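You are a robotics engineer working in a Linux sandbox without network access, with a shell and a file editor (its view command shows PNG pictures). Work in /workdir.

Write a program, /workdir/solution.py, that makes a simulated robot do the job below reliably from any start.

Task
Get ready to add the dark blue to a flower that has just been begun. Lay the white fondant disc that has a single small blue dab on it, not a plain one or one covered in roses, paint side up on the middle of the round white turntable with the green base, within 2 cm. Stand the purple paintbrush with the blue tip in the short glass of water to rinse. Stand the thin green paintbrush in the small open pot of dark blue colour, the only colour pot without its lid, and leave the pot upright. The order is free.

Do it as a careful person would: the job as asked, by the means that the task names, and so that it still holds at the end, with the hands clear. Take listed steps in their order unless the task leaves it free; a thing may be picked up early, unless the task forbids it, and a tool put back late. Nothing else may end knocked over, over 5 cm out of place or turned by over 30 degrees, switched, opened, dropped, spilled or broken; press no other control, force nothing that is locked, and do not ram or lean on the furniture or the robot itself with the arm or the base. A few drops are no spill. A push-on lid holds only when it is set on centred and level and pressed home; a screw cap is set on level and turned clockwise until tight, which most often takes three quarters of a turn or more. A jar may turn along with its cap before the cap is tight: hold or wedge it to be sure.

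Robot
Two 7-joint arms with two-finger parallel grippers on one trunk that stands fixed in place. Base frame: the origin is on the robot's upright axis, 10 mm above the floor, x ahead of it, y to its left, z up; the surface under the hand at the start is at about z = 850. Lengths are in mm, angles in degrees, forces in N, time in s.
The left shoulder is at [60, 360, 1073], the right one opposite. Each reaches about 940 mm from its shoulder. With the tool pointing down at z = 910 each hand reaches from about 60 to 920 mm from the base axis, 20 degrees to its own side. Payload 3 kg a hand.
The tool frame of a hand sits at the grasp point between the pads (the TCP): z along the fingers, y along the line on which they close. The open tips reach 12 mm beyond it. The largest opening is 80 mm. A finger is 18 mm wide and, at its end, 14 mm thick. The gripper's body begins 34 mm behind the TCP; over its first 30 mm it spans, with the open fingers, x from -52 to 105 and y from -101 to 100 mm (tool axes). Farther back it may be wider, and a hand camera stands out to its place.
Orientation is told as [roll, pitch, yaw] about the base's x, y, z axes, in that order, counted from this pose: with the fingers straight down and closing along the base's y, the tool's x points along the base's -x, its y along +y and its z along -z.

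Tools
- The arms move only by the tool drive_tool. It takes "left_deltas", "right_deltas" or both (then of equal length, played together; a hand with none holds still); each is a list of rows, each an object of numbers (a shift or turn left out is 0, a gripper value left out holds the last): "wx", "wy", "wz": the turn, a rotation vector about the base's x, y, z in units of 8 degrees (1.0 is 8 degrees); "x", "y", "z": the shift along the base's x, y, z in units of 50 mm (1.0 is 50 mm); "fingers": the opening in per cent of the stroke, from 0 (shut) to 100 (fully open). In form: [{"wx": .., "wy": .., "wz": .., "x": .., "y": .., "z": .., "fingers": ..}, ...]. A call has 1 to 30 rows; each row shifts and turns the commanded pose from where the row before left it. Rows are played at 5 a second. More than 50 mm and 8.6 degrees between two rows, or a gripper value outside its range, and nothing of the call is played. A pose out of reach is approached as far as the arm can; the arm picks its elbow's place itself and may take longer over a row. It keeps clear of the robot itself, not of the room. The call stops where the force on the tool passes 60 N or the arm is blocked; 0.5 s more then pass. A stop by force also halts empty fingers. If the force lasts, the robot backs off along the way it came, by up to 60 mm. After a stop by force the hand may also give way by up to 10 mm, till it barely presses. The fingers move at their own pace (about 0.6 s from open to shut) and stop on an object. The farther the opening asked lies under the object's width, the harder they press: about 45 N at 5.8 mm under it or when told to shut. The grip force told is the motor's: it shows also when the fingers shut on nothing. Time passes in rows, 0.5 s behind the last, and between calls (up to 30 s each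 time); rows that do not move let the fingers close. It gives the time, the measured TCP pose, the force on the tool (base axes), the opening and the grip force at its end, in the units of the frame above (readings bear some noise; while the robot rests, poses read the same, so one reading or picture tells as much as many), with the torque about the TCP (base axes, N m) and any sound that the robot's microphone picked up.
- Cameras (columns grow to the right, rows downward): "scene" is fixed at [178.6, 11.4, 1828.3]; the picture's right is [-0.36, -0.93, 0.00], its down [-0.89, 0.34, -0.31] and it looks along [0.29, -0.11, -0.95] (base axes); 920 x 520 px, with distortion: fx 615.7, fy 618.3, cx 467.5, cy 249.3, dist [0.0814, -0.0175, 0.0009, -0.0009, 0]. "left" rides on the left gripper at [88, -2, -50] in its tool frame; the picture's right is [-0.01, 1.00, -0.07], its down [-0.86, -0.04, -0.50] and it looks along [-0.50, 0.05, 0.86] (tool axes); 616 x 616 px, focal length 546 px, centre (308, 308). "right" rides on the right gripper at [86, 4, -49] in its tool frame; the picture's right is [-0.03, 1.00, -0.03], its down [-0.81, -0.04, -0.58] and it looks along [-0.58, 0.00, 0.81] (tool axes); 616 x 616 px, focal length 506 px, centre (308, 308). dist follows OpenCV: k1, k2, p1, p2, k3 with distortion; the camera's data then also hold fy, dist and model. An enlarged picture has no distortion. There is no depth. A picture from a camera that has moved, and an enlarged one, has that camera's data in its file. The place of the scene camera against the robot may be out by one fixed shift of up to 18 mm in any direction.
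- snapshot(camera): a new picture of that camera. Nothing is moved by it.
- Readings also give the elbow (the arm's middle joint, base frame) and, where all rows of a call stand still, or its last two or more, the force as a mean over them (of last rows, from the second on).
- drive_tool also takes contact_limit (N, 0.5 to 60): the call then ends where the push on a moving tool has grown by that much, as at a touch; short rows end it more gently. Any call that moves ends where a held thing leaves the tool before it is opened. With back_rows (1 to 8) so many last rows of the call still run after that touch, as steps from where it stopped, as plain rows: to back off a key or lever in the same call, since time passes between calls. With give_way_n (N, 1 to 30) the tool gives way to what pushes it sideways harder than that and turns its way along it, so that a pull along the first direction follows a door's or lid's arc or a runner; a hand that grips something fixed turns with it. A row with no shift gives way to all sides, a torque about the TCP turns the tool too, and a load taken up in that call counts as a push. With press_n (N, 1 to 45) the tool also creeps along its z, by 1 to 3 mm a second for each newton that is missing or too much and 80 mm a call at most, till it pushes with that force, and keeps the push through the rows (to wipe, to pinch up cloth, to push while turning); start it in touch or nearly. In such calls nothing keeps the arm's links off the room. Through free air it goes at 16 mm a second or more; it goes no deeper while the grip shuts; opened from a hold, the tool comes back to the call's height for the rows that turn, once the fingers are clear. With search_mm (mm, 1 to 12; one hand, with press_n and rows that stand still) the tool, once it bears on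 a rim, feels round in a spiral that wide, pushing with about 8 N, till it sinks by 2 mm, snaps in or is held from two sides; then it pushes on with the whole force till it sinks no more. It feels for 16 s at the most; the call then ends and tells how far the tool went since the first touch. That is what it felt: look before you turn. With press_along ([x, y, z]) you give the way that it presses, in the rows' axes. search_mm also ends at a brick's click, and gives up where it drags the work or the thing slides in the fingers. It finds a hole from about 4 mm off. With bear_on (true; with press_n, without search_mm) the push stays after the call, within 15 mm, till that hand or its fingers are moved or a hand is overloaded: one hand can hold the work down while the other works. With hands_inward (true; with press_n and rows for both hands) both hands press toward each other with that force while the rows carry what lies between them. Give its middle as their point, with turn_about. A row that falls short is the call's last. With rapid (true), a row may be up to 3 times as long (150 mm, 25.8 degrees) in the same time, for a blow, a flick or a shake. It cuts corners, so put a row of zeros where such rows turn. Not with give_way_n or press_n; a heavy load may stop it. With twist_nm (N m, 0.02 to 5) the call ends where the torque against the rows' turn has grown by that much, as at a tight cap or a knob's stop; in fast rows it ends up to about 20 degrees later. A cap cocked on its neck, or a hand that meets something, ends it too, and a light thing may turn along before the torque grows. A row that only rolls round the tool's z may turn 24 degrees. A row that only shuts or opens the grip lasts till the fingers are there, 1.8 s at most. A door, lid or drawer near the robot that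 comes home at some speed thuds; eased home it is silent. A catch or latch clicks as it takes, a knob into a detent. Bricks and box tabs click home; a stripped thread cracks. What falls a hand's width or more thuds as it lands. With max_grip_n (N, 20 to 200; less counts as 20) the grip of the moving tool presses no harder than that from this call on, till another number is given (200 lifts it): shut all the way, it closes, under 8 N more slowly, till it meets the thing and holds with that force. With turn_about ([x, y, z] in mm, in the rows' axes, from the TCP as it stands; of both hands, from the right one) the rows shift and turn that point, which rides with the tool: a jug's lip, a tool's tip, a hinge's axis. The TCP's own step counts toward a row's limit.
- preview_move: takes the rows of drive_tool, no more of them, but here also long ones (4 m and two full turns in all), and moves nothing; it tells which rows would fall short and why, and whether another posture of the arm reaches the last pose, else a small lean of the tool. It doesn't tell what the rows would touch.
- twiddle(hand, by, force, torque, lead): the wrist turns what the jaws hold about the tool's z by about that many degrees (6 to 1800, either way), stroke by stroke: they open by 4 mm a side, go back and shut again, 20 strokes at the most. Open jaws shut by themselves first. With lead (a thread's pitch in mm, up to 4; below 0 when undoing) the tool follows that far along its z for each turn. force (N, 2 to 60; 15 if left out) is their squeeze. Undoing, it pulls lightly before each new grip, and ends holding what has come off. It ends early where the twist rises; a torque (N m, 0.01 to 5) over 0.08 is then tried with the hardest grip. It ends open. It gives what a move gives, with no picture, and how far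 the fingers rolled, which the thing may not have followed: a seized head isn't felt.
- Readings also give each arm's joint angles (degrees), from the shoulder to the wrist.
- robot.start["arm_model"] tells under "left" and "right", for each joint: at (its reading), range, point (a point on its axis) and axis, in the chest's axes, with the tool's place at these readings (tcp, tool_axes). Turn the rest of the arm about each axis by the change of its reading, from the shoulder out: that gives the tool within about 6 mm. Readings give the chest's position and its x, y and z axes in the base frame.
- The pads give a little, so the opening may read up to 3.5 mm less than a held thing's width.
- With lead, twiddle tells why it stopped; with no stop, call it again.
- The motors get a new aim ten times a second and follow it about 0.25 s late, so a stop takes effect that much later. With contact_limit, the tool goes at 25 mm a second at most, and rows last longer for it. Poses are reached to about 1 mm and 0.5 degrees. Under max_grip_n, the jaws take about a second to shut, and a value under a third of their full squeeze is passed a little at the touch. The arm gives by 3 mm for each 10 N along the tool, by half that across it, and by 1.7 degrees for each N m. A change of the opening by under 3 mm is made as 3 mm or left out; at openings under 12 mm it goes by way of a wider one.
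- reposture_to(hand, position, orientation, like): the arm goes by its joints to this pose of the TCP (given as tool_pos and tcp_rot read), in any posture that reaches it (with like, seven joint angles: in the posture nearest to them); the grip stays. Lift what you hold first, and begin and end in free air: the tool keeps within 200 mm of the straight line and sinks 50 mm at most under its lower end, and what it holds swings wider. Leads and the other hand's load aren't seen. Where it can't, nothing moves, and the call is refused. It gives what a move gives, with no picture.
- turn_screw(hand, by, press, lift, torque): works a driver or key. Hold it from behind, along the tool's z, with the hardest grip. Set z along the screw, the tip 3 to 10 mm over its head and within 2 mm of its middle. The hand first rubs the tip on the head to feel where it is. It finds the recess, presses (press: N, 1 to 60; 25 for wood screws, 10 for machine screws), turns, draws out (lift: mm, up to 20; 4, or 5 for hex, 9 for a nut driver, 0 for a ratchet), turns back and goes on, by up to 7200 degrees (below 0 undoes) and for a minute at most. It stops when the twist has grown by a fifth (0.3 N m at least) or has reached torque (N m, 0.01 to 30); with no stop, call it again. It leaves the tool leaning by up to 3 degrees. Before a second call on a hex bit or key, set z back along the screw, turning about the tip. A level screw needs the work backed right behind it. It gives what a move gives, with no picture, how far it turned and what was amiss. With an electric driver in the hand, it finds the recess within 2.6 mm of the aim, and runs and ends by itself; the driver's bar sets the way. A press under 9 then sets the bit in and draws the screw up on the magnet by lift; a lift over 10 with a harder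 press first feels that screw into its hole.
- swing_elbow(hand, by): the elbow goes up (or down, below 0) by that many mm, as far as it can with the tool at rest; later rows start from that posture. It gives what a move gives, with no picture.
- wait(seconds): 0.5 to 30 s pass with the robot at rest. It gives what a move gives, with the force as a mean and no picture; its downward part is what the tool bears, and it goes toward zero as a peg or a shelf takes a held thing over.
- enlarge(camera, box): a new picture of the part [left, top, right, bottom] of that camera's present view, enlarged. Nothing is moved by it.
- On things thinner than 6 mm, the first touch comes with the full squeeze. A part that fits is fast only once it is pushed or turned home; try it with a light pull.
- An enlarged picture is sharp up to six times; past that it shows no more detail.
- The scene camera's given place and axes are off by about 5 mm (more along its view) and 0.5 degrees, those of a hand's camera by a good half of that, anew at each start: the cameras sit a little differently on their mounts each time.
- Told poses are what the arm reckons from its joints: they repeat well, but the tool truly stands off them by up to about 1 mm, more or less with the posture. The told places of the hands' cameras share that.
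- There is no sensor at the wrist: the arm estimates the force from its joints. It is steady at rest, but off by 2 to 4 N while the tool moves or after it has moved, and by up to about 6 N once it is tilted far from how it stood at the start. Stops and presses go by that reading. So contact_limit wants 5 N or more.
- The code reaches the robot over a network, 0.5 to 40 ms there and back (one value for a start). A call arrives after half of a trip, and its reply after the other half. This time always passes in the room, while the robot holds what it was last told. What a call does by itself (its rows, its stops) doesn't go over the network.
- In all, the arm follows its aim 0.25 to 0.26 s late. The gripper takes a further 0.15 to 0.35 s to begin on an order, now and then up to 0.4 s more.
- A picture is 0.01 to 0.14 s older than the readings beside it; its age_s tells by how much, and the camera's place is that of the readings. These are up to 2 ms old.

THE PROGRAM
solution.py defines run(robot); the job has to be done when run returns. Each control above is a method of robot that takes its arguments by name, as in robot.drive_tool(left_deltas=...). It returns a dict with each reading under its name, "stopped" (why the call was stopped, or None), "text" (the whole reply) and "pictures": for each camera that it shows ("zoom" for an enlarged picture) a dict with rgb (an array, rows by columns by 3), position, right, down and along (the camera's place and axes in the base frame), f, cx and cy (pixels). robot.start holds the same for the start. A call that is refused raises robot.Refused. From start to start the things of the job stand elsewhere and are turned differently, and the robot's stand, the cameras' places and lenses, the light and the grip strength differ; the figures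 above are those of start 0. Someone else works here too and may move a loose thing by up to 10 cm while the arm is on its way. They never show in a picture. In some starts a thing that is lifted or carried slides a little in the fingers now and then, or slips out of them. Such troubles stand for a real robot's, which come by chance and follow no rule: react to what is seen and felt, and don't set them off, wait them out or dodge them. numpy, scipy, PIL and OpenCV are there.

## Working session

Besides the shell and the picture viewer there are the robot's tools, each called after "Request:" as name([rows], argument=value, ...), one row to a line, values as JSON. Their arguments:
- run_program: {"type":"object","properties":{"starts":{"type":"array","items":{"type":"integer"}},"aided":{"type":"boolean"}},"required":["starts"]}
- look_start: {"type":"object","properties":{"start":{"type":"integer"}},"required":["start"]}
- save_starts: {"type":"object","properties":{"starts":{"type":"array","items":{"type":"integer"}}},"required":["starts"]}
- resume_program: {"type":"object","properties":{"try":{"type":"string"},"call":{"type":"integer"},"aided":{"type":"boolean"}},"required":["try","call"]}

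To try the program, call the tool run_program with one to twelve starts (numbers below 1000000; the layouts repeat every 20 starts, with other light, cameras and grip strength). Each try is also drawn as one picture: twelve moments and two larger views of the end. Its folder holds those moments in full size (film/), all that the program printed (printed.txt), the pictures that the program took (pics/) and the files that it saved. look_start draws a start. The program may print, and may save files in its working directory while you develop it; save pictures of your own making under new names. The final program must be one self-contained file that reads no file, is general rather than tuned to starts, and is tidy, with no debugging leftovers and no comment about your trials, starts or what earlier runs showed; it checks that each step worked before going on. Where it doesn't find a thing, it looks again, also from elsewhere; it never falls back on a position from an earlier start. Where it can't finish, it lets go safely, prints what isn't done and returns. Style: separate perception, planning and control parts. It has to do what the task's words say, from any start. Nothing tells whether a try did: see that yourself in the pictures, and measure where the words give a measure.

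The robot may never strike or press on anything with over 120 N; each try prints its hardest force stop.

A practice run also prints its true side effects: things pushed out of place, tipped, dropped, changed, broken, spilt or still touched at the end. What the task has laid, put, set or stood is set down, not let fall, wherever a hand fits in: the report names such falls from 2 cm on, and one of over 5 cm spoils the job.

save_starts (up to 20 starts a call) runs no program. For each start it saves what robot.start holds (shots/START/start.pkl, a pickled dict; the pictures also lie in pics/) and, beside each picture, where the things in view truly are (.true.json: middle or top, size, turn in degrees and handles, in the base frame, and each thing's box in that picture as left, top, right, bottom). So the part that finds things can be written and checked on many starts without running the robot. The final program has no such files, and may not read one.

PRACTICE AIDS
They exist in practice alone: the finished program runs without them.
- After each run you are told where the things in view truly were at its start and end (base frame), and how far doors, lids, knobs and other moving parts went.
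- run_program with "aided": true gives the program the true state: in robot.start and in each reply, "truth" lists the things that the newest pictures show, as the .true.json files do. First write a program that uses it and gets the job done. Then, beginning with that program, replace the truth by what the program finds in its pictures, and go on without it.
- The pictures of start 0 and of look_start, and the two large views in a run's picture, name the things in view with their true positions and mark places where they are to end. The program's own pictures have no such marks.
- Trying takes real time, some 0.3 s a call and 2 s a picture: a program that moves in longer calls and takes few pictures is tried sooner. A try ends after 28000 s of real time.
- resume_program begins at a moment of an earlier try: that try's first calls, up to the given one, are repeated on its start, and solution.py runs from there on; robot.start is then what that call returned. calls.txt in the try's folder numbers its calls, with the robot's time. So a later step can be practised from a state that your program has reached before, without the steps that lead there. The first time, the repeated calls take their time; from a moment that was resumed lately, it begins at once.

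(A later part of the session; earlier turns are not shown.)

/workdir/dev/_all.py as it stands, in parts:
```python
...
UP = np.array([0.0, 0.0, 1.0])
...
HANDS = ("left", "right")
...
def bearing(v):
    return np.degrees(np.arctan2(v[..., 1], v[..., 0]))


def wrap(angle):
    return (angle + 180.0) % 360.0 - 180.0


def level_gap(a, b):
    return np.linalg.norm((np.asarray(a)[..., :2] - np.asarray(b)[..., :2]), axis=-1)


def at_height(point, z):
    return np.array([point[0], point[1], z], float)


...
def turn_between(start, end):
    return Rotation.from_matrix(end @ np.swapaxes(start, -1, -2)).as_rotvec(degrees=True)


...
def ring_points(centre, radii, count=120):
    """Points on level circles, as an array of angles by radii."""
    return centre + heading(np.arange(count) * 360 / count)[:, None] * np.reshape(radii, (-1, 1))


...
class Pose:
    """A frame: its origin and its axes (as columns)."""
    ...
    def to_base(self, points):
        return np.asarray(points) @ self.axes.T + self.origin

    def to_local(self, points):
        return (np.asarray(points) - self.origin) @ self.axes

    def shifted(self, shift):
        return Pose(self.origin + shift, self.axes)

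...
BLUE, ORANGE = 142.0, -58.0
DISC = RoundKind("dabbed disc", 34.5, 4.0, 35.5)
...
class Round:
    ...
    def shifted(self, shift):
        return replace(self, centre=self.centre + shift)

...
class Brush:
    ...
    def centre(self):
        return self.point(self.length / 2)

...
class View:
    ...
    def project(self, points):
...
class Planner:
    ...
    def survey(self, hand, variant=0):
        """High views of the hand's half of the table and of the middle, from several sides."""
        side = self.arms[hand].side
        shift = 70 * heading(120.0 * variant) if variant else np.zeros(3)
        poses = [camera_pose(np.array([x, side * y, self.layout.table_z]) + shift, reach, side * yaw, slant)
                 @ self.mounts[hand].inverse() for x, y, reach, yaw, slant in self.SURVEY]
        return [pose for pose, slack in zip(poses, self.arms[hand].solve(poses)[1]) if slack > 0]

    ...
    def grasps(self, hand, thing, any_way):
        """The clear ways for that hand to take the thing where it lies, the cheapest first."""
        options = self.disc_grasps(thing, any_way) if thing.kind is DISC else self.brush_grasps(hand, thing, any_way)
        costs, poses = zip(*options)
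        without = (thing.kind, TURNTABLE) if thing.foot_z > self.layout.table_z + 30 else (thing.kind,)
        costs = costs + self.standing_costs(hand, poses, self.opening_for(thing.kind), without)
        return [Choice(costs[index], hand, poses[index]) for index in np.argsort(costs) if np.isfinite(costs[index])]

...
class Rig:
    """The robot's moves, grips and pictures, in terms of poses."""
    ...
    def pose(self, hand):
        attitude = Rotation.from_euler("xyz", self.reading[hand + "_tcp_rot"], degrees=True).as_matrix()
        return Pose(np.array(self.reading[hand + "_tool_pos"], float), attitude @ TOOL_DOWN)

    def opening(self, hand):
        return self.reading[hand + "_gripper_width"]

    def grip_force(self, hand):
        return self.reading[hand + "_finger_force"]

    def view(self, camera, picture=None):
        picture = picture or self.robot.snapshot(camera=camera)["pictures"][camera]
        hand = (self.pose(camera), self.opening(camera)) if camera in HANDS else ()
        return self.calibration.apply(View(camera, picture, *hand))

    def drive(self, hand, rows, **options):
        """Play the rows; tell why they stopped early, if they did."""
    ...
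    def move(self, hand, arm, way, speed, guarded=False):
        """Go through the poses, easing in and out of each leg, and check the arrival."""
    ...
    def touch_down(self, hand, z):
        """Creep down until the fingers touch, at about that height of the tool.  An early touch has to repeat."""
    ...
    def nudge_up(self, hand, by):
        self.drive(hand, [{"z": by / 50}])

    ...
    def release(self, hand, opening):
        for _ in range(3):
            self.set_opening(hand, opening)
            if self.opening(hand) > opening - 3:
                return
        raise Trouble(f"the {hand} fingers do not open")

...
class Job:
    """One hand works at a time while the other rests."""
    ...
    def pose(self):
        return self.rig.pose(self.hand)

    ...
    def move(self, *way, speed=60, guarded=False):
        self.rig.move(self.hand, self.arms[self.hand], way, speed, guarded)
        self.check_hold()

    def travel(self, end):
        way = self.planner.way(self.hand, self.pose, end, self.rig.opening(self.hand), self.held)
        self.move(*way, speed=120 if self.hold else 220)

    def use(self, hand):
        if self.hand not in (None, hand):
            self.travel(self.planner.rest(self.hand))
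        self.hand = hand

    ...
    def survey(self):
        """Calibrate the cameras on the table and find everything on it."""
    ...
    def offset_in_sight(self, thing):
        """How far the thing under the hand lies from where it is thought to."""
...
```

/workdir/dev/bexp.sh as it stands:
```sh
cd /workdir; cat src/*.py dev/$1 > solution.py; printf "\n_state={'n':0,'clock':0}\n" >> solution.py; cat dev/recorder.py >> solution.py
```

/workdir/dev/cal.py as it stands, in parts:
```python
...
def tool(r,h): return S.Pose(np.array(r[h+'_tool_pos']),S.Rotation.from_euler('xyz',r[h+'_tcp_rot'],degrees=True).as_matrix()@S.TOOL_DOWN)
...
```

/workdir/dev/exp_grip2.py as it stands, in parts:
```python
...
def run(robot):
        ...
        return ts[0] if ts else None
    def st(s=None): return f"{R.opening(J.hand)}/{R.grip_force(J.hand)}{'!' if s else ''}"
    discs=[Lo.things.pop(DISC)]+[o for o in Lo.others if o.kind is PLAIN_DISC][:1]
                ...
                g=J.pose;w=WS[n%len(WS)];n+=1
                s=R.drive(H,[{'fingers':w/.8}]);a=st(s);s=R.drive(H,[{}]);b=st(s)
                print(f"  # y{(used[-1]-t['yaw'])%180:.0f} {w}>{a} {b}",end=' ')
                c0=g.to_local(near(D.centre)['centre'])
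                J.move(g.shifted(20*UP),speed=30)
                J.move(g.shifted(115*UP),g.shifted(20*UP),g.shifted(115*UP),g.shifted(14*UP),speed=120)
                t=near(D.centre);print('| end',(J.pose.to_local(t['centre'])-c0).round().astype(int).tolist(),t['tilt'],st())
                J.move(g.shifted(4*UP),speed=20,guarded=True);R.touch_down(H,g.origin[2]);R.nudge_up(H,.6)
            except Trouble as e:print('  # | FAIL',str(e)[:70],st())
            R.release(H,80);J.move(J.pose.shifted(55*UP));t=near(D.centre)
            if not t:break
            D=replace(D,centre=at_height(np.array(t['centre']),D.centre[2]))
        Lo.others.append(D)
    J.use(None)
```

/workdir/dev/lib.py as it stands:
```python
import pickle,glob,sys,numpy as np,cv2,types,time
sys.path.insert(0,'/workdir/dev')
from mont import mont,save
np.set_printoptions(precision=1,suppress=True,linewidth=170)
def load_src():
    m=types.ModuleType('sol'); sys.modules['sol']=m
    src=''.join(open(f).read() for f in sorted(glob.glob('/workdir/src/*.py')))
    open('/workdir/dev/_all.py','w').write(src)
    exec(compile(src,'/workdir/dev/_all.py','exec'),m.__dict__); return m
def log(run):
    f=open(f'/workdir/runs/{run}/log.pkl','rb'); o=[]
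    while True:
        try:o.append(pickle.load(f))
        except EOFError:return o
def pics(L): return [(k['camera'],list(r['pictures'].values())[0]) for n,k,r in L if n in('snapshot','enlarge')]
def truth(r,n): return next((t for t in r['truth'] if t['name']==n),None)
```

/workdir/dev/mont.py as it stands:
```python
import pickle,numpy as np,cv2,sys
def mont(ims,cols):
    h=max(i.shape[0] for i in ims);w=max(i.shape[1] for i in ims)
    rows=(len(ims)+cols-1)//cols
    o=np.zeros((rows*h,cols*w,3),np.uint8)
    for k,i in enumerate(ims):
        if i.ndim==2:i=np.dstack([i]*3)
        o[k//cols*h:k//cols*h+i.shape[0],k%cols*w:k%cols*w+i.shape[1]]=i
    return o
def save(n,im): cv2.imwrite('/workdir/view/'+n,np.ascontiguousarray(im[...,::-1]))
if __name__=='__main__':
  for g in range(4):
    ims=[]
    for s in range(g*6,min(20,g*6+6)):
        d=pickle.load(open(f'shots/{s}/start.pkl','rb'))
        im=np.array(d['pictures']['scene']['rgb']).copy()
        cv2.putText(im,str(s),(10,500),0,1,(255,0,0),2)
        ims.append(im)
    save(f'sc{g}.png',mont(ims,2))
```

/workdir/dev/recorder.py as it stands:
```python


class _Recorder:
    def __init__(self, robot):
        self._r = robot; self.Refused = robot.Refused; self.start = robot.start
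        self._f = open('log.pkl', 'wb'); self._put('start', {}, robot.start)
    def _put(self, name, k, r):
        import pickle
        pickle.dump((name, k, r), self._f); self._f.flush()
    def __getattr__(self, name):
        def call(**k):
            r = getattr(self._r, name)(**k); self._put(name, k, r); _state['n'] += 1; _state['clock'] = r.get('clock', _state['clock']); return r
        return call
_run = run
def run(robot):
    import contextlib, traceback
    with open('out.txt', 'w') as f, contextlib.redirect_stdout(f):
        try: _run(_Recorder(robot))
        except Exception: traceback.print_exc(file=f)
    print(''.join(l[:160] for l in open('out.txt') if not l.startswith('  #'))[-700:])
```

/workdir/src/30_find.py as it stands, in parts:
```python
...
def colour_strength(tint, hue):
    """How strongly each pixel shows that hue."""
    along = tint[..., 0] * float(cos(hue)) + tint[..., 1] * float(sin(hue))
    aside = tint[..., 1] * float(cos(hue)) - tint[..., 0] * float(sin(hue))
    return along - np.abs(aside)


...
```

```bash
cd /workdir/dev && python3 - <<'E'
from lib import *
L=log('017_start19')
P=[np.asarray(p['rgb']) for c,p in pics(L)]
print([p.shape for p in P])
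for n,k,r in L:
    if n=='drive_tool':print(r['clock'],r['stopped'],r['left_tool_pos'])
ims=[cv2.resize(p,(400,400)) for p in P[1:9]]
save('a.png',mont(ims[0::2]+ims[1::2],4))
E
```

```text
[(616, 616, 3), (616, 616, 3), (616, 616, 3), (616, 616, 3), (616, 616, 3), (616, 616, 3), (616, 616, 3), (616, 616, 3), (616, 616, 3), (616, 616, 3), (616, 616, 3), (616, 616, 3), (616, 616, 3)]
99.0 None [568.4, -169.6, 864.5]
99.8 None [568.4, -169.6, 864.4]
102.2 None [568.2, -169.4, 884.4]
116.4 stopped in row 26 (left hand): the held thing left the tool; the commanded pose is now the measured one [567.7, -170.0, 942.0]
118.8 None [568.1, -169.8, 941.6]
```

View /workdir/view/a.png

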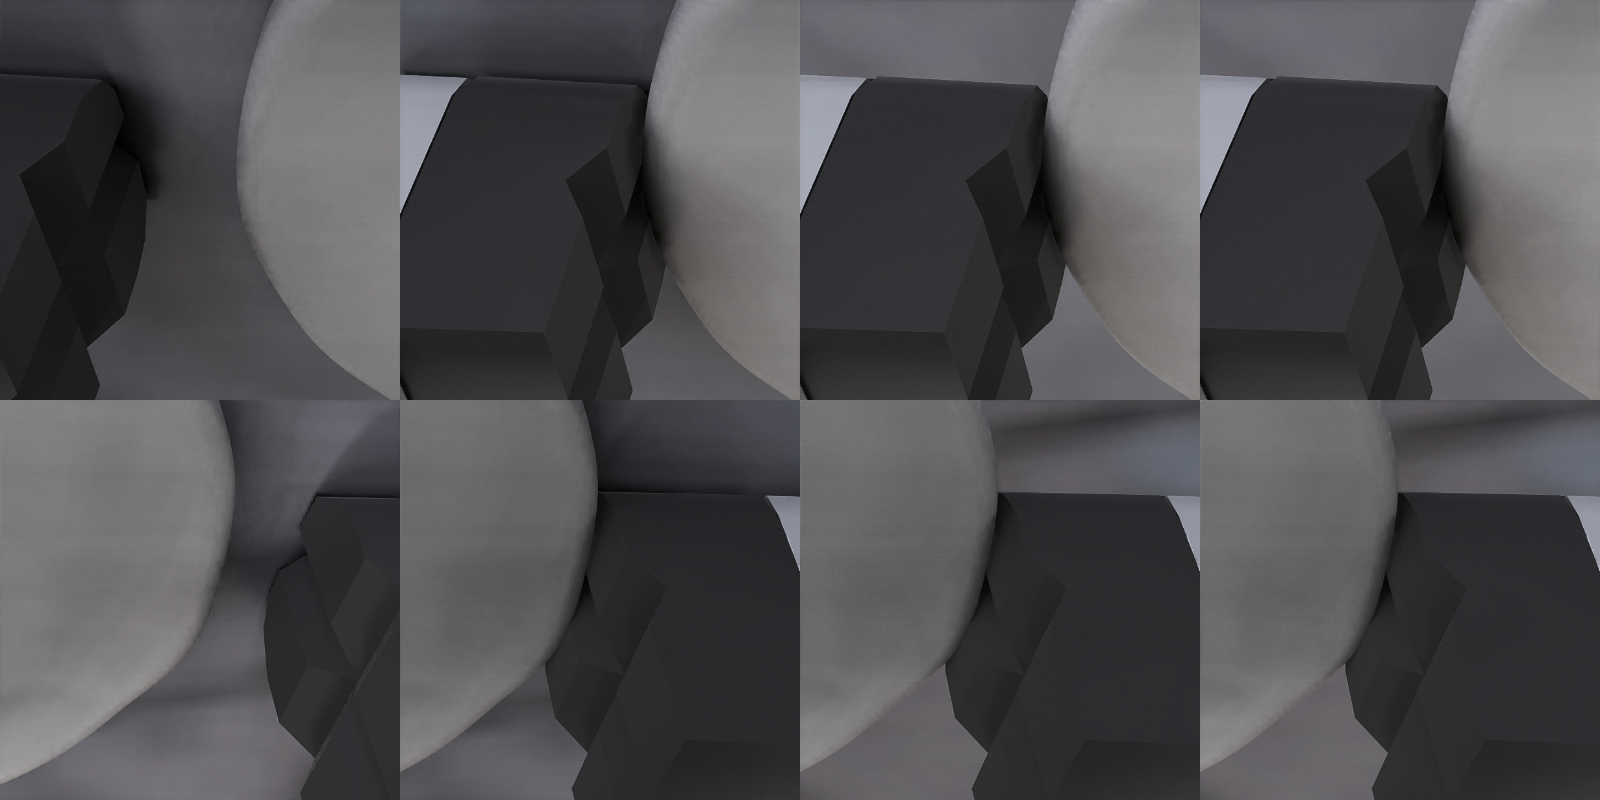

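```bash
cd /workdir/dev; python3 - <<'E'
from cal import *
L=log('014_start19')
for i in list(range(41,53))+list(range(61,84)):
    n,k,r=L[i]
    if n!='drive_tool':continue
    t=truth(r,'part-painted topper');h='right'
    f=[round(x['fingers']*.8,1) for x in k[h+'_deltas'] if 'fingers' in x]
    print(i,f,r[h+'_gripper_width'],r[h+'_finger_force'],r[h+'_tool_pos'][2],r[h+'_contact_force'][2],t and (tool(r,h).to_local(t['centre']),t['tilt'],t['yaw'],t['size']))
E
for r in 002_start0 003_start1; do grep -v "^left\|^right\|^chest\|^clock" ../runs/$r/printed.txt | cut -c1-170 | head -24; done
```

```text
41 [] 80.0 0.0 864.6 2.5 (array([ 0. ,  0.7, 10.6]), 0, 112.0, [68.0, 70.0, 4.0])
43 [67.5] 66.6 3.9 864.6 1.8 (array([-0.1, -0.3, 10.6]), 0, 112.0, [68.0, 70.0, 4.0])
44 [] 66.4 3.3 864.6 1.9 (array([-0.1, -0.4, 10.6]), 0, 112.0, [68.0, 70.0, 4.0])
45 [76.7] 76.5 0.0 864.6 2.4 (array([-0.1, -0.4, 10.6]), 0, 112.0, [68.0, 70.0, 4.0])
46 [66.7] 67.0 1.8 864.6 2.4 (array([-0.1, -0.3, 10.6]), 0, 112.0, [68.0, 70.0, 4.0])
47 [] 67.0 2.4 864.6 2.5 (array([-0.1, -0.4, 10.6]), 0, 112.0, [68.0, 70.0, 4.0])
48 [75.4] 75.0 0.0 864.6 2.5 (array([-0.1, -0.4, 10.6]), 0, 112.0, [68.0, 70.0, 4.0])
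49 [65.4] 66.1 4.2 864.5 2.4 (array([-0.1, -0.3, 10.5]), 0, 112.0, [68.0, 70.0, 4.0])
50 [] 66.1 4.2 864.5 2.4 (array([-0.1, -0.4, 10.5]), 0, 112.0, [68.0, 70.0, 4.0])
51 [] 66.1 3.8 884.9 -3.1 (array([-0.5,  0.3, 10.9]), 0, 112.0, [68.0, 70.0, 4.0])
52 [] 65.1 0.1 963.5 0.3 (array([ -7.3,  -8.1, 109.5]), 0, 93.0, [68.0, 70.0, 4.0])
61 [] 80.0 0.0 864.6 1.7 (array([ 0.7,  0.8, 10.6]), 0, 93.0, [68.0, 70.0, 4.0])
62 [] 80.0 0.1 864.6 1.2 (array([ 0.7,  0.8, 10.6]), 0, 93.0, [68.0, 70.0, 4.0])
64 [67.5] 68.0 0.0 864.6 1.1 (array([ 0.7,  0.8, 10.6]), 0, 93.0, [68.0, 70.0, 4.0])
65 [] 68.0 0.0 864.6 1.0 (array([ 0.7,  0.8, 10.6]), 0, 93.0, [68.0, 70.0, 4.0])
66 [75.5] 76.0 0.0 864.6 1.2 (array([ 0.7,  0.8, 10.6]), 0, 93.0, [68.0, 70.0, 4.0])
67 [65.5] 65.8 0.2 864.6 1.2 (array([ 0.7,  0.8, 10.6]), 0, 93.0, [68.0, 70.0, 4.0])
68 [] 65.8 0.8 864.6 1.3 (array([ 0.7,  0.8, 10.6]), 0, 93.0, [68.0, 70.0, 4.0])
69 [73.5] 73.8 0.1 864.6 1.2 (array([ 0.7,  0.8, 10.6]), 0, 93.0, [68.0, 70.0, 4.0])
70 [63.5] 59.0 19.6 864.6 1.1 (array([ 1.7,  0.9, 10.6]), 0, 89.0, [68.0, 70.0, 4.0])
71 [] 63.8 0.6 864.7 1.3 (array([ 1.8,  0.9, 10.7]), 0, 89.0, [68.0, 70.0, 4.0])
72 [] 63.8 0.6 864.7 1.3 (array([ 1.8,  0.9, 10.7]), 0, 89.0, [68.0, 70.0, 4.0])
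73 [71.5] 71.8 0.0 864.7 1.3 (array([ 1.8,  0.9, 10.7]), 0, 89.0, [68.0, 70.0, 4.0])
74 [61.5] 62.1 8.0 864.7 1.7 (array([-1.2,  0.6, 10.7]), 0, 87.0, [68.0, 70.0, 4.0])
75 [] 57.4 20.4 864.9 2.0 (array([-3.2,  0.4, 10.9]), 0, 86.0, [68.0, 70.0, 4.0])
76 [] 62.1 0.5 864.9 1.9 (array([-3.2,  0.4, 10.9]), 0, 86.0, [68.0, 70.0, 4.0])
77 [] 61.6 1.9 864.9 1.9 (array([-7.3,  0.9, 10.9]), 0, 88.0, [68.0, 70.0, 4.0])
78 [] 61.6 1.7 864.9 2.0 (array([-7.3,  0.9, 10.9]), 0, 88.0, [68.0, 70.0, 4.0])
79 [69.8] 69.6 0.0 864.9 1.8 (array([-7.3,  0.9, 10.9]), 0, 88.0, [68.0, 70.0, 4.0])
80 [59.9] 60.5 3.4 864.9 1.9 (array([-6.3,  1.1, 10.9]), 0, 88.0, [68.0, 70.0, 4.0])
81 [] 60.5 3.6 864.9 1.8 (array([-6.3,  1.1, 10.9]), 0, 88.0, [68.0, 70.0, 4.0])
82 [] 60.5 3.3 885.1 -1.9 (array([-6.5,  1.1, 11.1]), 0, 88.0, [68.0, 70.0, 4.0])
83 [] 59.5 0.0 969.6 0.1 (array([-11.5,   9.2,  65.6]), 0, 94.0, [68.0, 70.0, 4.0])
dict_keys(['stopped', 'text', 'clock', 'left_tool_pos', 'left_tcp_rot', 'left_contact_force', 'left_moment', 'left_gripper_width', 'left_finger_force', 'left_joint angles
{'stopped': None, 'text': 'left hand would fall short: row 1 (row 1: the arm is stretched; short by 349.0 mm and 0.0 degrees; no clear posture reaches the last pose from 
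{'stopped': None, 'text': 'every row is in reach', 'every row is in reach': '', 'truth': [{'name': 'part-painted topper', 'centre': [546.0, 40.0, 853.0], 'size': [68.0, 7
dict_keys(['stopped', 'text', 'taken', 'truth', 'pictures']) taken
{'position': array([ 514.6, -239.9, 1186.9]), 'right': array([-0.9993, -0.0064,  0.0388]), 'down': array([ 0.0389, -0.0146,  0.9992]), 'along': array([-0.0058,  0.9999,  
{'position': array([ 178.6,   11.4, 1828.3]), 'right': array([-0.3607, -0.9327,  0.    ]), 'down': array([-0.8872,  0.3431, -0.3084]), 'along': array([ 0.2876, -0.1112, -
[-53.8 -65.1  48.5 119.9  57.5  94.5  70.3]
STOP stopped in row 9 (right hand): the force on the tool changed by as much as was asked; the commanded pose now lies on the row's line, as far along as the tool got
{'name': 'part-painted topper', 'centre': [528.0, 24.0, 984.0], 'size': [68.0, 70.0, 4.0], 'yaw': 60.0, 'tilt': 1, 'foot_top_z': [981.0, 987.0]}
STOP stopped in row 7 (right hand): the force on the tool changed by as much as was asked; the commanded pose now lies on the row's line, as far along as the tool got
STOP stopped in row 8 (right hand): the force on the tool changed by as much as was asked; the commanded pose now lies on the row's line, as far along as the tool got
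{'name': 'purple paintbrush', 'centre': [643.0, -130.0, 1035.0], 'size': [8.0, 8.0, 150.0], 'yaw': -49.0, 'tilt': 90, 'foot_top_z': [1031.0, 1039.0]}
None None
tip [392.30897007 -90.19483727 860.43563173]
None None
None None
STOP stopped in row 8 (left hand): the force on the tool changed by as much as was asked; the commanded pose now lies on the row's line, as far along as the tool got
None
{'name': 'green liner brush', 'centre': [376.0, 32.0, 926.0], 'size': [8.0, 8.0, 152.0], 'yaw': -91.0, 'tilt': 164, 'foot_top_z': [852.0, 1000.0]} {'name': 'gel colour po
tip [374.95945555  12.8302372  853.85565286]
{'name': 'green liner brush', 'centre': [378.0, 44.0, 916.0], 'size': [8.0, 8.0, 152.0], 'yaw': -118.0, 'tilt': 144, 'foot_top_z': [851.0, 981.0]} {'name': 'gel colour po
{'name': 'green liner brush', 'centre': [378.0, 44.0, 916.0], 'size': [8.0, 8.0, 152.0], 'yaw': -118.0, 'tilt': 144, 'foot_top_z': [851.0, 981.0]} {'name': 'gel colour po
```

```bash
cd /workdir
cat > dev/exp_grip4.py <<'E'

def run(robot):
    J=Job(robot);R=J.rig;J.survey();P=J.planner;Lo=J.layout
    def T(): return next((t for t in R.reading['truth'] if t['name']=='part-painted topper'),None)
    def st(s=None): return f"{R.opening(J.hand)}/{R.grip_force(J.hand)}{'!' if s else ''}"
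    def dab():
        v=R.view(J.hand);m=np.zeros(v.light.shape,np.uint8)
        cv2.fillConvexPoly(m,v.project(J.pose.to_base(ring_points(np.array([0,0,10.]),24,20)[:,0])).astype(np.int32),1)
        w=np.maximum(colour_strength(v.tint,BLUE)-.2,0)*m
        return np.array(ndimage.center_of_mass(w))*.22
    D=Lo.things.pop(DISC);n=0;used=[]
    while len(used)<3:
        gs=sorted((g for h in HANDS for g in P.grasps(h,D,False) if g.pose.axes[2,2]<-.99 and g.cost<3),key=lambda g:g.cost+(g.hand!=J.hand))
        gs=[g for g in gs if all(abs(wrap(2*(bearing(g.pose.axes[:,1])-u)))>80 for u in used)] or gs
        if not gs:break
        g0=gs[0].pose;c0=D.centre;H=gs[0].hand;used.append(bearing(g0.axes[:,1]));J.use(H)
        for up in (-1.5,.4,-1.5,.4):
            try:
                g=g0.shifted(D.centre-c0)
                if level_gap(J.pose.origin,g.origin)>25 or np.linalg.norm(turn_between(J.pose.axes,g.axes))>3:J.travel(g.shifted(40*UP))
                t=T()
                if not t:return
                if level_gap(t['centre'],D.centre)>5:D=replace(D,centre=at_height(np.array(t['centre']),D.centre[2]));print('  # moved');break
                J.move(g.shifted(12*UP));o=J.offset_in_sight(D);g=g.shifted(o)
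                J.move(g.shifted(4*UP),speed=25,guarded=True);R.touch_down(H,g.origin[2]);z=J.pose.origin[2];R.nudge_up(H,up)
                g=J.pose;w=63.5
                fz=R.reading[H+'_contact_force'][2]
                s=R.drive(H,[{'fingers':w/.8}]);a=st(s);s=R.drive(H,[{}]);b=st(s)
                print(f"  # y{(used[-1]-t['yaw'])%180:.0f} up{up} dz{g.origin[2]-z:.1f} F{fz:.0f} {a} {b}",end=' ')
                d0=dab();J.move(g.shifted(20*UP),speed=30);print((dab()-d0).round(1),end=' ')
                for _ in range(2):
                    J.move(g.shifted(60*UP),g.shifted(14*UP),g.shifted(60*UP),g.shifted(14*UP),speed=120);print((dab()-d0).round(1),end=' ')
                print(st())
                J.move(g.shifted(4*UP),speed=20,guarded=True);R.touch_down(H,g.origin[2]);R.nudge_up(H,.6)
            except Trouble as e:print('  # | FAIL',str(e)[:45],st())
            R.release(H,80);J.move(Pose(at_height(J.pose.origin,g.origin[2]+40),J.pose.axes));t=T()
            if not t:return
            far=level_gap(t['centre'],c0)>12
            D=replace(D,centre=at_height(np.array(t['centre']),D.centre[2]))
            if far:break
    J.use(None)
E
sh dev/bexp.sh exp_grip4.py
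```

```text
(no output)
```

Request:
run_program(starts=[10,19,5], aided=true)

```text
start 10: the program ran to its end; ended at 232 s after 149 calls; force stops 0; side effects: none; picture: runs/018_start10/film.png
truly, at the start (base frame, mm): part-painted topper middle [454.0, -67.0, 855.0], turned 155.0 degrees; turntable top top [467.0, -324.0, 903.0], turned -93.0 degrees; purple paintbrush middle [667.0, -133.0, 857.0], turned -60.0 degrees; water glass middle [685.0, -283.0, 893.0], turned 12.0 degrees; green liner brush middle [493.0, 201.0, 857.0], turned -93.0 degrees; gel colour pot middle [367.0, -164.0, 871.0], turned 90.0 degrees; turntable plate middle [467.0, -324.0, 897.0], turned to -0.0 degrees (shut 0.0, open 360.0); paint palette middle [746.0, 70.0, 860.0], turned -112.0 degrees; plain topper middle [703.0, -92.0, 855.0], turned -141.0 degrees; fondant lump middle [652.0, 308.0, 864.0]; orange wash brush middle [628.0, -434.0, 857.0], turned 176.0 degrees; white lid middle [870.0, -47.0, 887.0], turned -79.0 degrees; pink lid middle [846.0, -104.0, 887.0], turned -96.0 degrees; cocktail stick middle [769.0, 292.0, 858.0], turned -32.0 degrees; cocktail stick middle [781.0, 284.0, 858.0], turned -31.0 degrees
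truly, at the end (base frame, mm): part-painted topper middle [413.0, -114.0, 855.0], turned 157.0 degrees; turntable top top [467.0, -324.0, 903.0], turned -93.0 degrees; purple paintbrush middle [667.0, -133.0, 857.0], turned -60.0 degrees; water glass middle [685.0, -283.0, 893.0], turned 12.0 degrees; green liner brush middle [493.0, 201.0, 857.0], turned -93.0 degrees; gel colour pot middle [367.0, -164.0, 871.0], turned 90.0 degrees; turntable plate middle [467.0, -324.0, 897.0], turned to -0.0 degrees (shut 0.0, open 360.0); icing turntable middle [467.0, -324.0, 872.0], turned -93.0 degrees
truly, parts that move: turntable plate turns from 0 (shut) to 360 (open) degrees: -0 at the start, -0 to -0 on the way, -0 at the end

start 19: the program ran to its end; ended at 236 s after 147 calls; force stops 0; side effects: none; picture: runs/018_start19/film.png
truly, at the start (base frame, mm): part-painted topper middle [568.0, -171.0, 854.0], turned 113.0 degrees; turntable top top [494.0, -333.0, 901.0], turned -93.0 degrees; purple paintbrush middle [696.0, -143.0, 855.0], turned -60.0 degrees; water glass middle [685.0, -386.0, 891.0], turned -80.0 degrees; green liner brush middle [524.0, 192.0, 855.0], turned -93.0 degrees; gel colour pot middle [562.0, 6.0, 869.0], turned 158.0 degrees; turntable plate middle [494.0, -333.0, 896.0], turned to -0.0 degrees (shut 0.0, open 360.0)
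truly, at the end (base frame, mm): part-painted topper middle [584.0, -238.0, 854.0], turned 111.0 degrees; turntable top top [494.0, -333.0, 901.0], turned -93.0 degrees; purple paintbrush middle [696.0, -143.0, 855.0], turned -60.0 degrees; water glass middle [685.0, -386.0, 891.0], turned -80.0 degrees; green liner brush middle [524.0, 192.0, 855.0], turned -93.0 degrees; gel colour pot middle [562.0, 6.0, 869.0], turned 158.0 degrees; turntable plate middle [494.0, -333.0, 896.0], turned to -0.0 degrees (shut 0.0, open 360.0); icing turntable middle [494.0, -333.0, 870.0], turned -93.0 degrees; plain topper middle [741.0, -107.0, 854.0], turned -153.0 degrees; orange wash brush middle [655.0, -444.0, 855.0], turned 176.0 degrees; gold dust pan middle [810.0, -306.0, 858.0], turned -105.0 degrees; pink dusting brush middle [658.0, -489.0, 855.0], turned 172.0 degrees; purple lid middle [867.0, -289.0, 885.0], turned -82.0 degrees; gel colour pot middle [867.0, -289.0, 869.0], turned -82.0 degrees; yellow lid middle [883.0, -232.0, 885.0], turned -86.0 degrees; gel colour pot middle [883.0, -232.0, 869.0], turned -86.0 degrees
truly, parts that move: turntable plate turns from 0 (shut) to 360 (open) degrees: -0 at the start, -0 to -0 on the way, -0 at the end
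  results = [sum_labels(input * grids[dir].astype(float), labels, index) / normalizer
solution.py", line 1802, in run
    J.use(None)
    ~~~~~^^^^^^
  File "solution.py", line 1402, in use
    self.travel(self.planner.rest(self.hand))
    ~~~~~~~~~~~^^^^^^^^^^^^^^^^^^^^^^^^^^^^^^
  File "solution.py", line 1398, in travel
    self.move(*way, speed=120 if self.hold else 220)
    ~~~~~~~~~^^^^^^^^^^^^^^^^^^^^^^^^^^^^^^^^^^^^^^^
  File "solution.py", line 1393, in move
    self.rig.move(self.hand, self.arms[self.hand], way, speed, guarded)
    ~~~~~~~~~~~~~^^^^^^^^^^^^^^^^^^^^^^^^^^^^^^^^^^^^^^^^^^^^^^^^^^^^^^
  File "solution.py", line 1294, in move
    raise Trouble(stopped or f"the {hand} hand fell short of its pose")
<run_path>.Trouble: the left hand fell short of its pose

start 5: the program ran to its end; ended at 356 s after 238 calls; force stops 0; side effects: topper broken; picture: runs/018_start5/film.png
truly, at the start (base frame, mm): part-painted topper middle [590.0, 62.0, 864.0], turned 27.0 degrees; turntable top top [530.0, -270.0, 912.0], turned -91.0 degrees; purple paintbrush middle [723.0, -71.0, 866.0], turned -57.0 degrees; water glass middle [555.0, -141.0, 902.0], turned -53.0 degrees; green liner brush middle [535.0, 256.0, 866.0], turned -91.0 degrees; gel colour pot middle [382.0, 248.0, 880.0], turned 131.0 degrees; turntable plate middle [530.0, -270.0, 907.0], turned to -0.0 degrees (shut 0.0, open 360.0); icing turntable middle [530.0, -270.0, 881.0], turned -91.0 degrees; orange wash brush middle [696.0, -373.0, 866.0], turned 178.0 degrees; gold dust pan middle [786.0, -215.0, 869.0], turned -69.0 degrees; pink dusting brush middle [701.0, -419.0, 866.0], turned 174.0 degrees; fondant lump middle [690.0, 369.0, 873.0]
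truly, at the end (base frame, mm): part-painted topper middle [586.0, 64.0, 864.0], turned 27.0 degrees; turntable top top [530.0, -270.0, 912.0], turned -91.0 degrees; purple paintbrush middle [723.0, -71.0, 866.0], turned -57.0 degrees; water glass middle [555.0, -141.0, 902.0], turned -53.0 degrees; green liner brush middle [535.0, 256.0, 866.0], turned -91.0 degrees; gel colour pot middle [382.0, 248.0, 880.0], turned 131.0 degrees; turntable plate middle [530.0, -270.0, 907.0], turned to -0.0 degrees (shut 0.0, open 360.0); icing turntable middle [530.0, -270.0, 881.0], turned -91.0 degrees
truly, parts that move: turntable plate turns from 0 (shut) to 360 (open) degrees: -0 at the start, -0 to -0 on the way, -0 at the end
```

```bash
cd /workdir/runs && for r in 018_*; do echo == $r; cut -c5-150 $r/out.txt; done
```

```text
== 018_start10
moved
y24 up-1.5 dz0.0 F4 64.9/7.0! 64.9/7.4 [0. 0.]   # | FAIL stopped in row 10 (left hand): the held thing 63.2/0.0
y25 up0.4 dz0.0 F1 61.9/33.6! 61.8/33.2 [0. 0.] [0. 0.] [0. 0.] 61.8/32.2
y25 up-1.5 dz0.0 F3 64.7/10.3 64.7/9.4 [0. 0.]   # | FAIL stopped in row 9 (left hand): the held thing  62.3/0.0
y114 up-1.5 dz-0.1 F4 65.7/14.1 65.7/14.5 [-0.   0.1] [-0.   0.2] [-0.   0.1] 65.7/14.8
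y114 up0.4 dz0.0 F1 65.8/13.8 65.8/14.2 [-0.   0.1] [-0.   0.1] [-0.   0.1] 65.8/13.6
y113 up-1.5 dz0.0 F4 65.7/14.8 65.7/13.8 [-0.  0.] [-0.  0.] [-0.  0.] 65.7/15.3
y113 up0.4 dz0.1 F2 65.1/19.1 65.7/14.5 [-0.  -0.1] [-0.  -0.1] [ 0.  -0.1] 65.7/15.0
== 018_start19
y175 up-1.5 dz0.1 F2 65.3/4.8 65.3/4.7 [0.1 0.1] [0. 0.] [0.1 0. ] 65.1/5.1
y175 up0.4 dz0.0 F2 65.1/4.3 65.1/4.4 [0.1 0.1] [-10.3   0.6] [-9.9  0.5] 63.8/0.0
y175 up-1.5 dz0.0 F5 65.3/5.3 65.3/4.8 [-0.2 -0.2] [-0.2 -0.2] [-0.3 -0.3] 65.1/3.9
y176 up0.4 dz-0.1 F1 63.2/0.1! 63.8/1.8 [0.1 0.1] [0.1 0.1] [0.2 0.1] 63.8/2.0
moved
| FAIL the left hand fell short of its pose 79.8/0.1
| FAIL the left hand fell short of its pose 79.8/0.1
y178 up-1.5 dz0.0 F4 64.3/1.8 64.3/2.7 [nan nan] [nan nan] [-8.3  4. ] 64.0/0.1
y177 up0.4 dz0.0 F0 62.7/3.4 62.7/3.8 [-0.  0.] [-0.  0.] [-0.  0.] 62.7/3.8
eback (most recent call last):
le "solution.py", line 1822, in run
try: _run(_Recorder(robot))
     ~~~~^^^^^^^^^^^^^^^^^^
le "solution.py", line 1802, in run
J.use(None)
~~~~~^^^^^^
le "solution.py", line 1402, in use
self.travel(self.planner.rest(self.hand))
~~~~~~~~~~~^^^^^^^^^^^^^^^^^^^^^^^^^^^^^^
le "solution.py", line 1398, in travel
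self.move(*way, speed=120 if self.hold else 220)
~~~~~~~~~^^^^^^^^^^^^^^^^^^^^^^^^^^^^^^^^^^^^^^^
le "solution.py", line 1393, in move
self.rig.move(self.hand, self.arms[self.hand], way, speed, guarded)
~~~~~~~~~~~~~^^^^^^^^^^^^^^^^^^^^^^^^^^^^^^^^^^^^^^^^^^^^^^^^^^^^^^
le "solution.py", line 1294, in move
raise Trouble(stopped or f"the {hand} hand fell short of its pose")
_path>.Trouble: the left hand fell short of its pose
== 018_start5
y63 up-1.5 dz-0.2 F2 63.3/8.7! 63.3/8.4 [-0.1  0.1] [-0.1  0.1] [-0.2  0.2] 63.3/8.7
y63 up0.4 dz0.1 F-1 56.7/19.4! 63.6/0.2 [-15.    1.2] [-11.1   1. ] [-10.4   0.4] 63.6/0.1
| FAIL the dabbed disc is not under the hand 79.8/0.1
y60 up0.4 dz0.1 F-1 63.6/0.1 63.6/0.0 [-15.4   0.6] [-10.8   1.5] [-11.    0.6] 63.6/0.1
y102 up-1.5 dz0.0 F2 63.0/4.3! 63.0/4.4 [-0.   0.1] [ 0.  -0.1] [ 0.  -0.1] 63.0/4.7
y102 up0.4 dz0.0 F-1 62.7/4.6! 62.7/5.1 [ 0.  -0.2] [-0.1  0.3] [-0.1  0.3] 62.7/5.0
y102 up-1.5 dz0.0 F-0 63.0/4.2! 63.0/3.9 [ 0.  -0.1] [-0. -0.] [ 0.  -0.1] 63.0/3.5
y102 up0.4 dz0.0 F-2 62.7/4.8! 62.7/5.5 [-0.1  0.2] [-0.   0.1] [-0.1  0.3] 62.7/5.4
y150 up-1.5 dz0.0 F1 63.9/10.9 63.9/10.9 [0. 0.] [0. 0.] [ 0. -0.] 63.9/10.6
y154 up0.4 dz0.0 F-1 63.9/0.1! 63.9/0.1 [-14.8  -1.2] [-10.8  -0.6] [-10.7  -1. ] 63.9/0.0
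y154 up-1.5 dz0.0 F2 63.9/0.1 63.9/0.0 [-15.3  -1.2] [-12.2  -1.2] [-11.8  -1.5] 63.9/0.1
y153 up0.4 dz0.0 F0 63.9/0.0 63.9/0.0 [-16.4  -2.1] [-12.   -1.4] [-11.8  -1.1] 63.9/0.2
```

```bash
cd /workdir
cd dev; python3 - <<'E'
from lib import *
for run in ('018_start10','018_start5','018_start19','016_start10','016_start14','016_start19','016_start9'):
    L=log(run);print(run,end=' ')
    for i,(n,k,r) in enumerate(L):
        if n=='drive_tool':
            h='left' if 'left_deltas' in k else 'right'
            f=[round(x['fingers']*.8,1) for x in k[h+'_deltas'] if 'fingers' in x]
            if f and f[-1]<70:print(f"#{i}{h[0]}:{r['clock']-L[i-1][2]['clock']:.1f}s",end=' ')
    print()
import os
for d in sorted(glob.glob('/workdir/runs/01[234]*')):
    run=d.split('/')[-1];L=log(run)
    F=[r[h+'_finger_force'] for n,k,r in L if n=='drive_tool' for h in('left','right') if 3<r[h+'_gripper_width']<9]
    if F:print(run[9:],np.median(F),end='; ')
E
cat > exp_grip5.py <<'E'

def run(robot):
    R=Rig(robot);H=min(HANDS,key=lambda h:R.pose(h).origin[2])
    def go(rows,**o):
        t=R.reading['clock'];s=R.drive(H,rows,**o)
        return f"{R.opening(H)}/{R.grip_force(H):.0f}{'!' if s else ''}@{R.reading['clock']-t:.1f}"
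    F=lambda w:{'fingers':w/.8}
    styles={'from80':lambda w:go([F(w)]),
     'from+10':lambda w:go([F(w+10)]) and go([F(w)]),
     'from+6.2':lambda w:go([F(w+6.2)]) and go([F(w)]),
     'shift':lambda w:go([{**F(w),'x':.004},{'x':-.004}]),
     'ramp':lambda w:go([{**F(w+6.2),'x':.004},{**F(w),'x':-.004}]),
     'maxgrip':lambda w:go([F(w)],max_grip_n=20),
     }
    for name,f in styles.items():
        print('  #',name,end=': ')
        for w in (67,66.5,66,66,65.5,65.5,65,64.5):
            a=f(w);b=go([{}]);print(f"{w}>{a}"+(f",{b}" if abs(float(a.split('/')[0])-float(b.split('/')[0]))>.25 else ''),end='  ');go([F(80)])
        print()
E
sh bexp.sh exp_grip5.py
```

```text
018_start10 #29l:2.2s #42l:1.7s #62l:1.3s #76l:1.9s #96l:1.8s #116l:1.8s #135l:1.1s 
018_start5 #28l:1.7s #47l:1.3s #70l:0.9s #90l:1.7s #109l:1.3s #128l:1.8s #147l:1.2s #167l:1.2s #186l:1.5s #205l:1.1s #224l:1.1s 
018_start19 #28l:1.0s #48l:1.1s #68l:1.1s #87l:2.1s #113l:1.2s #133l:1.3s 
016_start10 #28l:1.1s #44l:1.1s #59l:1.2s #71l:2.0s #86l:1.2s #101l:1.7s 
016_start14 #27l:1.2s #41l:1.2s #55l:1.1s #69l:1.1s #83l:1.2s #98r:1.0s #112r:1.2s #126r:1.8s #140r:1.2s 
016_start19 #27l:0.9s #41l:1.3s #54r:1.1s #65r:1.4s #79r:1.2s #90r:1.1s #104r:2.0s 
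016_start9 #27r:1.1s #41r:1.1s #55r:1.1s #69r:0.9s 
17 32.0; 2 64.9; 3 48.05; 4 50.0; 5 67.0; 6 67.0; 10 41.9; 11 40.1; 12 62.9; 4 49.9; 5 67.1; 7 43.0; 8 47.05; 9 33.05; 14 32.9; 15 31.0; 16 32.0; 18 39.0; 19 36.8; 20 55.95; 21 65.9; 8 47.0; 
```

Request:
resume_program(try="018_start10", call=28)

```text
start 10: the program ran to its end; ended at 244 s after 160 calls; force stops 0; side effects: the hand isn't clear of topper; picture: runs/019_start10/film.png
truly, at the start (base frame, mm): part-painted topper middle [454.0, -67.0, 855.0], turned 155.0 degrees; turntable top top [467.0, -324.0, 903.0], turned -93.0 degrees; purple paintbrush middle [667.0, -133.0, 857.0], turned -60.0 degrees; water glass middle [685.0, -283.0, 893.0], turned 12.0 degrees; green liner brush middle [493.0, 201.0, 857.0], turned -93.0 degrees; gel colour pot middle [367.0, -164.0, 871.0], turned 90.0 degrees; turntable plate middle [467.0, -324.0, 897.0], turned to -0.0 degrees (shut 0.0, open 360.0); paint palette middle [746.0, 70.0, 860.0], turned -112.0 degrees; plain topper middle [703.0, -92.0, 855.0], turned -141.0 degrees; fondant lump middle [652.0, 308.0, 864.0]; orange wash brush middle [628.0, -434.0, 857.0], turned 176.0 degrees; white lid middle [870.0, -47.0, 887.0], turned -79.0 degrees; pink lid middle [846.0, -104.0, 887.0], turned -96.0 degrees; cocktail stick middle [769.0, 292.0, 858.0], turned -32.0 degrees; cocktail stick middle [781.0, 284.0, 858.0], turned -31.0 degrees
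truly, at the end (base frame, mm): part-painted topper middle [412.0, -101.0, 855.0], turned 156.0 degrees; turntable top top [467.0, -324.0, 903.0], turned -93.0 degrees; purple paintbrush middle [667.0, -133.0, 857.0], turned -60.0 degrees; water glass middle [685.0, -283.0, 893.0], turned 12.0 degrees; green liner brush middle [493.0, 201.0, 857.0], turned -93.0 degrees; gel colour pot middle [367.0, -164.0, 871.0], turned 90.0 degrees; icing turntable middle [467.0, -324.0, 872.0], turned -93.0 degrees; turntable plate middle [467.0, -324.0, 897.0], turned to -0.0 degrees (shut 0.0, open 360.0); plain topper middle [703.0, -92.0, 855.0], turned -141.0 degrees; paint palette middle [746.0, 70.0, 860.0], turned -112.0 degrees; orange wash brush middle [628.0, -434.0, 857.0], turned 176.0 degrees; gold dust pan middle [771.0, -304.0, 859.0], turned -67.0 degrees; gel colour pot middle [846.0, -104.0, 871.0], turned -96.0 degrees; pink lid middle [846.0, -104.0, 887.0], turned -96.0 degrees; pink dusting brush middle [631.0, -480.0, 857.0], turned 172.0 degrees
truly, parts that move: turntable plate turns from 0 (shut) to 360 (open) degrees: -0 at the start, -0 to -0 on the way, -0 at the end
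```

```bash
cd /workdir/runs && cut -c5-400 019_*/out.txt
```

```text
from80: 67>67.0/0@1.1  66.5>66.4/1@1.1  66>66.4/1@1.1  66>66.4/2@1.1  65.5>65.9/3@2.1  65.5>65.1/6@1.3  65>62.1/28!@1.3,65.7/4@1.6  64.5>65.0/6@1.1  
from+10: 67>67.1/0@1.1  66.5>66.4/2@1.1  66>66.4/2@1.0  66>62.5/25@0.9,66.6/1@1.2  65.5>62.5/29@0.9,66.0/3@1.3  65.5>65.1/6@1.3  65>65.1/5@0.9  64.5>65.3/6@0.9  
from+6.2: 67>67.1/1@0.9  66.5>66.4/1@1.1  66>66.4/2@1.1  66>66.4/1@1.0  65.5>65.9/2@1.9  65.5>65.1/6@0.9  65>62.1/28!@1.5,65.7/4@1.3  64.5>64.9/6@0.9  
shift: 67>67.0/1@1.1  66.5>66.4/2@1.2  66>66.4/2@1.3  66>66.4/2@1.3  65.5>65.9/2@1.8  65.5>65.1/6@1.5  65>62.1/30!@1.2,65.3/3@1.8  64.5>65.3/5@1.3  
ramp: 67>67.1/0@1.5  66.5>66.4/2@1.3  66>66.4/0@2.0,66.0/3@1.2  66>66.4/0@2.1,66.0/2@1.2  65.5>65.9/3@1.1  65.5>62.8/29@1.3,66.0/2@1.2  65>62.1/29!@1.3,65.7/4@1.5  64.5>64.9/7@1.3  
maxgrip: 67>67.0/0@1.6  66.5>68.0/0@1.3  66>68.1/0@1.5,65.8/3@1.2  66>67.9/0@1.5,65.7/3@1.3  65.5>65.3/8@1.5,65.0/7@0.7  65.5>68.0/0@1.7,65.8/4@1.2  65>65.7/4@1.6  64.5>64.9/7@1.5  
```

```bash
cd /workdir
cat > dev/exp_grip5.py <<'E'

def run(robot):
    R=Rig(robot);H=min(HANDS,key=lambda h:R.pose(h).origin[2])
    def go(rows,**o):
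        t=R.reading['clock'];s=R.drive(H,rows,**o)
        return f"{R.opening(H)}/{R.grip_force(H):.0f}{'!' if s else ''}@{R.reading['clock']-t:.1f}"
    F=lambda w:{'fingers':w/.8}
    for w in (67,65,64.5,64):
        print('  #',w,end=': ')
        for _ in range(7 if w<67 else 2):
            a=go([F(w)],max_grip_n=20);b=go([{}]);print(a+(f",{b}" if abs(float(a.split('/')[0])-float(b.split('/')[0]))>.25 else ''),end='  ');go([F(80)])
        print()
    go([{'z':.5}]*3)
E
sh dev/bexp.sh exp_grip5.py
```

```text
(no output)
```

Request:
resume_program(try="018_start5", call=27)

```text
start 5: the program ran to its end; ended at 148 s after 70 calls; force stops 0; side effects: none; picture: runs/020_start5/film.png
truly, at the start (base frame, mm): part-painted topper middle [590.0, 62.0, 864.0], turned 27.0 degrees; turntable top top [530.0, -270.0, 912.0], turned -91.0 degrees; purple paintbrush middle [723.0, -71.0, 866.0], turned -57.0 degrees; water glass middle [555.0, -141.0, 902.0], turned -53.0 degrees; green liner brush middle [535.0, 256.0, 866.0], turned -91.0 degrees; gel colour pot middle [382.0, 248.0, 880.0], turned 131.0 degrees; turntable plate middle [530.0, -270.0, 907.0], turned to -0.0 degrees (shut 0.0, open 360.0); icing turntable middle [530.0, -270.0, 881.0], turned -91.0 degrees; orange wash brush middle [696.0, -373.0, 866.0], turned 178.0 degrees; gold dust pan middle [786.0, -215.0, 869.0], turned -69.0 degrees; pink dusting brush middle [701.0, -419.0, 866.0], turned 174.0 degrees; fondant lump middle [690.0, 369.0, 873.0]
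truly, at the end (base frame, mm): part-painted topper middle [591.0, 62.0, 864.0], turned 27.0 degrees; turntable top top [530.0, -270.0, 912.0], turned -91.0 degrees; purple paintbrush middle [723.0, -71.0, 866.0], turned -57.0 degrees; water glass middle [555.0, -141.0, 902.0], turned -53.0 degrees; green liner brush middle [535.0, 256.0, 866.0], turned -91.0 degrees; gel colour pot middle [382.0, 248.0, 880.0], turned 131.0 degrees; plain topper middle [748.0, -28.0, 864.0], turned -127.0 degrees; paint palette middle [790.0, 122.0, 869.0], turned -35.0 degrees; pink lid middle [901.0, -35.0, 896.0], turned -94.0 degrees; fondant lump middle [690.0, 369.0, 873.0]; gel colour pot middle [901.0, -35.0, 880.0], turned -94.0 degrees; white lid middle [922.0, 23.0, 896.0], turned -77.0 degrees; turntable plate middle [530.0, -270.0, 907.0], turned to -0.0 degrees (shut 0.0, open 360.0); gel colour pot middle [922.0, 23.0, 880.0], turned -77.0 degrees; icing turntable middle [530.0, -270.0, 881.0], turned -91.0 degrees; gold dust pan middle [786.0, -215.0, 869.0], turned -69.0 degrees
truly, parts that move: turntable plate turns from 0 (shut) to 360 (open) degrees: -0 at the start, -0 to -0 on the way, -0 at the end
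```

Request:
resume_program(try="018_start10", call=28)

```text
start 10: the program ran to its end; ended at 153 s after 70 calls; force stops 0; side effects: none; picture: runs/021_start10/film.png
truly, at the start (base frame, mm): part-painted topper middle [454.0, -67.0, 855.0], turned 155.0 degrees; turntable top top [467.0, -324.0, 903.0], turned -93.0 degrees; purple paintbrush middle [667.0, -133.0, 857.0], turned -60.0 degrees; water glass middle [685.0, -283.0, 893.0], turned 12.0 degrees; green liner brush middle [493.0, 201.0, 857.0], turned -93.0 degrees; gel colour pot middle [367.0, -164.0, 871.0], turned 90.0 degrees; turntable plate middle [467.0, -324.0, 897.0], turned to -0.0 degrees (shut 0.0, open 360.0); paint palette middle [746.0, 70.0, 860.0], turned -112.0 degrees; plain topper middle [703.0, -92.0, 855.0], turned -141.0 degrees; fondant lump middle [652.0, 308.0, 864.0]; orange wash brush middle [628.0, -434.0, 857.0], turned 176.0 degrees; white lid middle [870.0, -47.0, 887.0], turned -79.0 degrees; pink lid middle [846.0, -104.0, 887.0], turned -96.0 degrees; cocktail stick middle [769.0, 292.0, 858.0], turned -32.0 degrees; cocktail stick middle [781.0, 284.0, 858.0], turned -31.0 degrees
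truly, at the end (base frame, mm): part-painted topper middle [413.0, -102.0, 855.0], turned 156.0 degrees; turntable top top [467.0, -324.0, 903.0], turned -93.0 degrees; purple paintbrush middle [667.0, -133.0, 857.0], turned -60.0 degrees; water glass middle [685.0, -283.0, 893.0], turned 12.0 degrees; green liner brush middle [493.0, 201.0, 857.0], turned -93.0 degrees; gel colour pot middle [367.0, -164.0, 871.0], turned 90.0 degrees; turntable plate middle [467.0, -324.0, 897.0], turned to -0.0 degrees (shut 0.0, open 360.0); icing turntable middle [467.0, -324.0, 872.0], turned -93.0 degrees; plain topper middle [703.0, -92.0, 855.0], turned -141.0 degrees; paint palette middle [746.0, 70.0, 860.0], turned -112.0 degrees; orange wash brush middle [628.0, -434.0, 857.0], turned 176.0 degrees; gold dust pan middle [771.0, -304.0, 859.0], turned -67.0 degrees; pink lid middle [846.0, -104.0, 887.0], turned -96.0 degrees; gel colour pot middle [846.0, -104.0, 871.0], turned -96.0 degrees; pink dusting brush middle [631.0, -480.0, 857.0], turned 172.0 degrees
truly, parts that move: turntable plate turns from 0 (shut) to 360 (open) degrees: -0 at the start, -0 to -0 on the way, -0 at the end
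```

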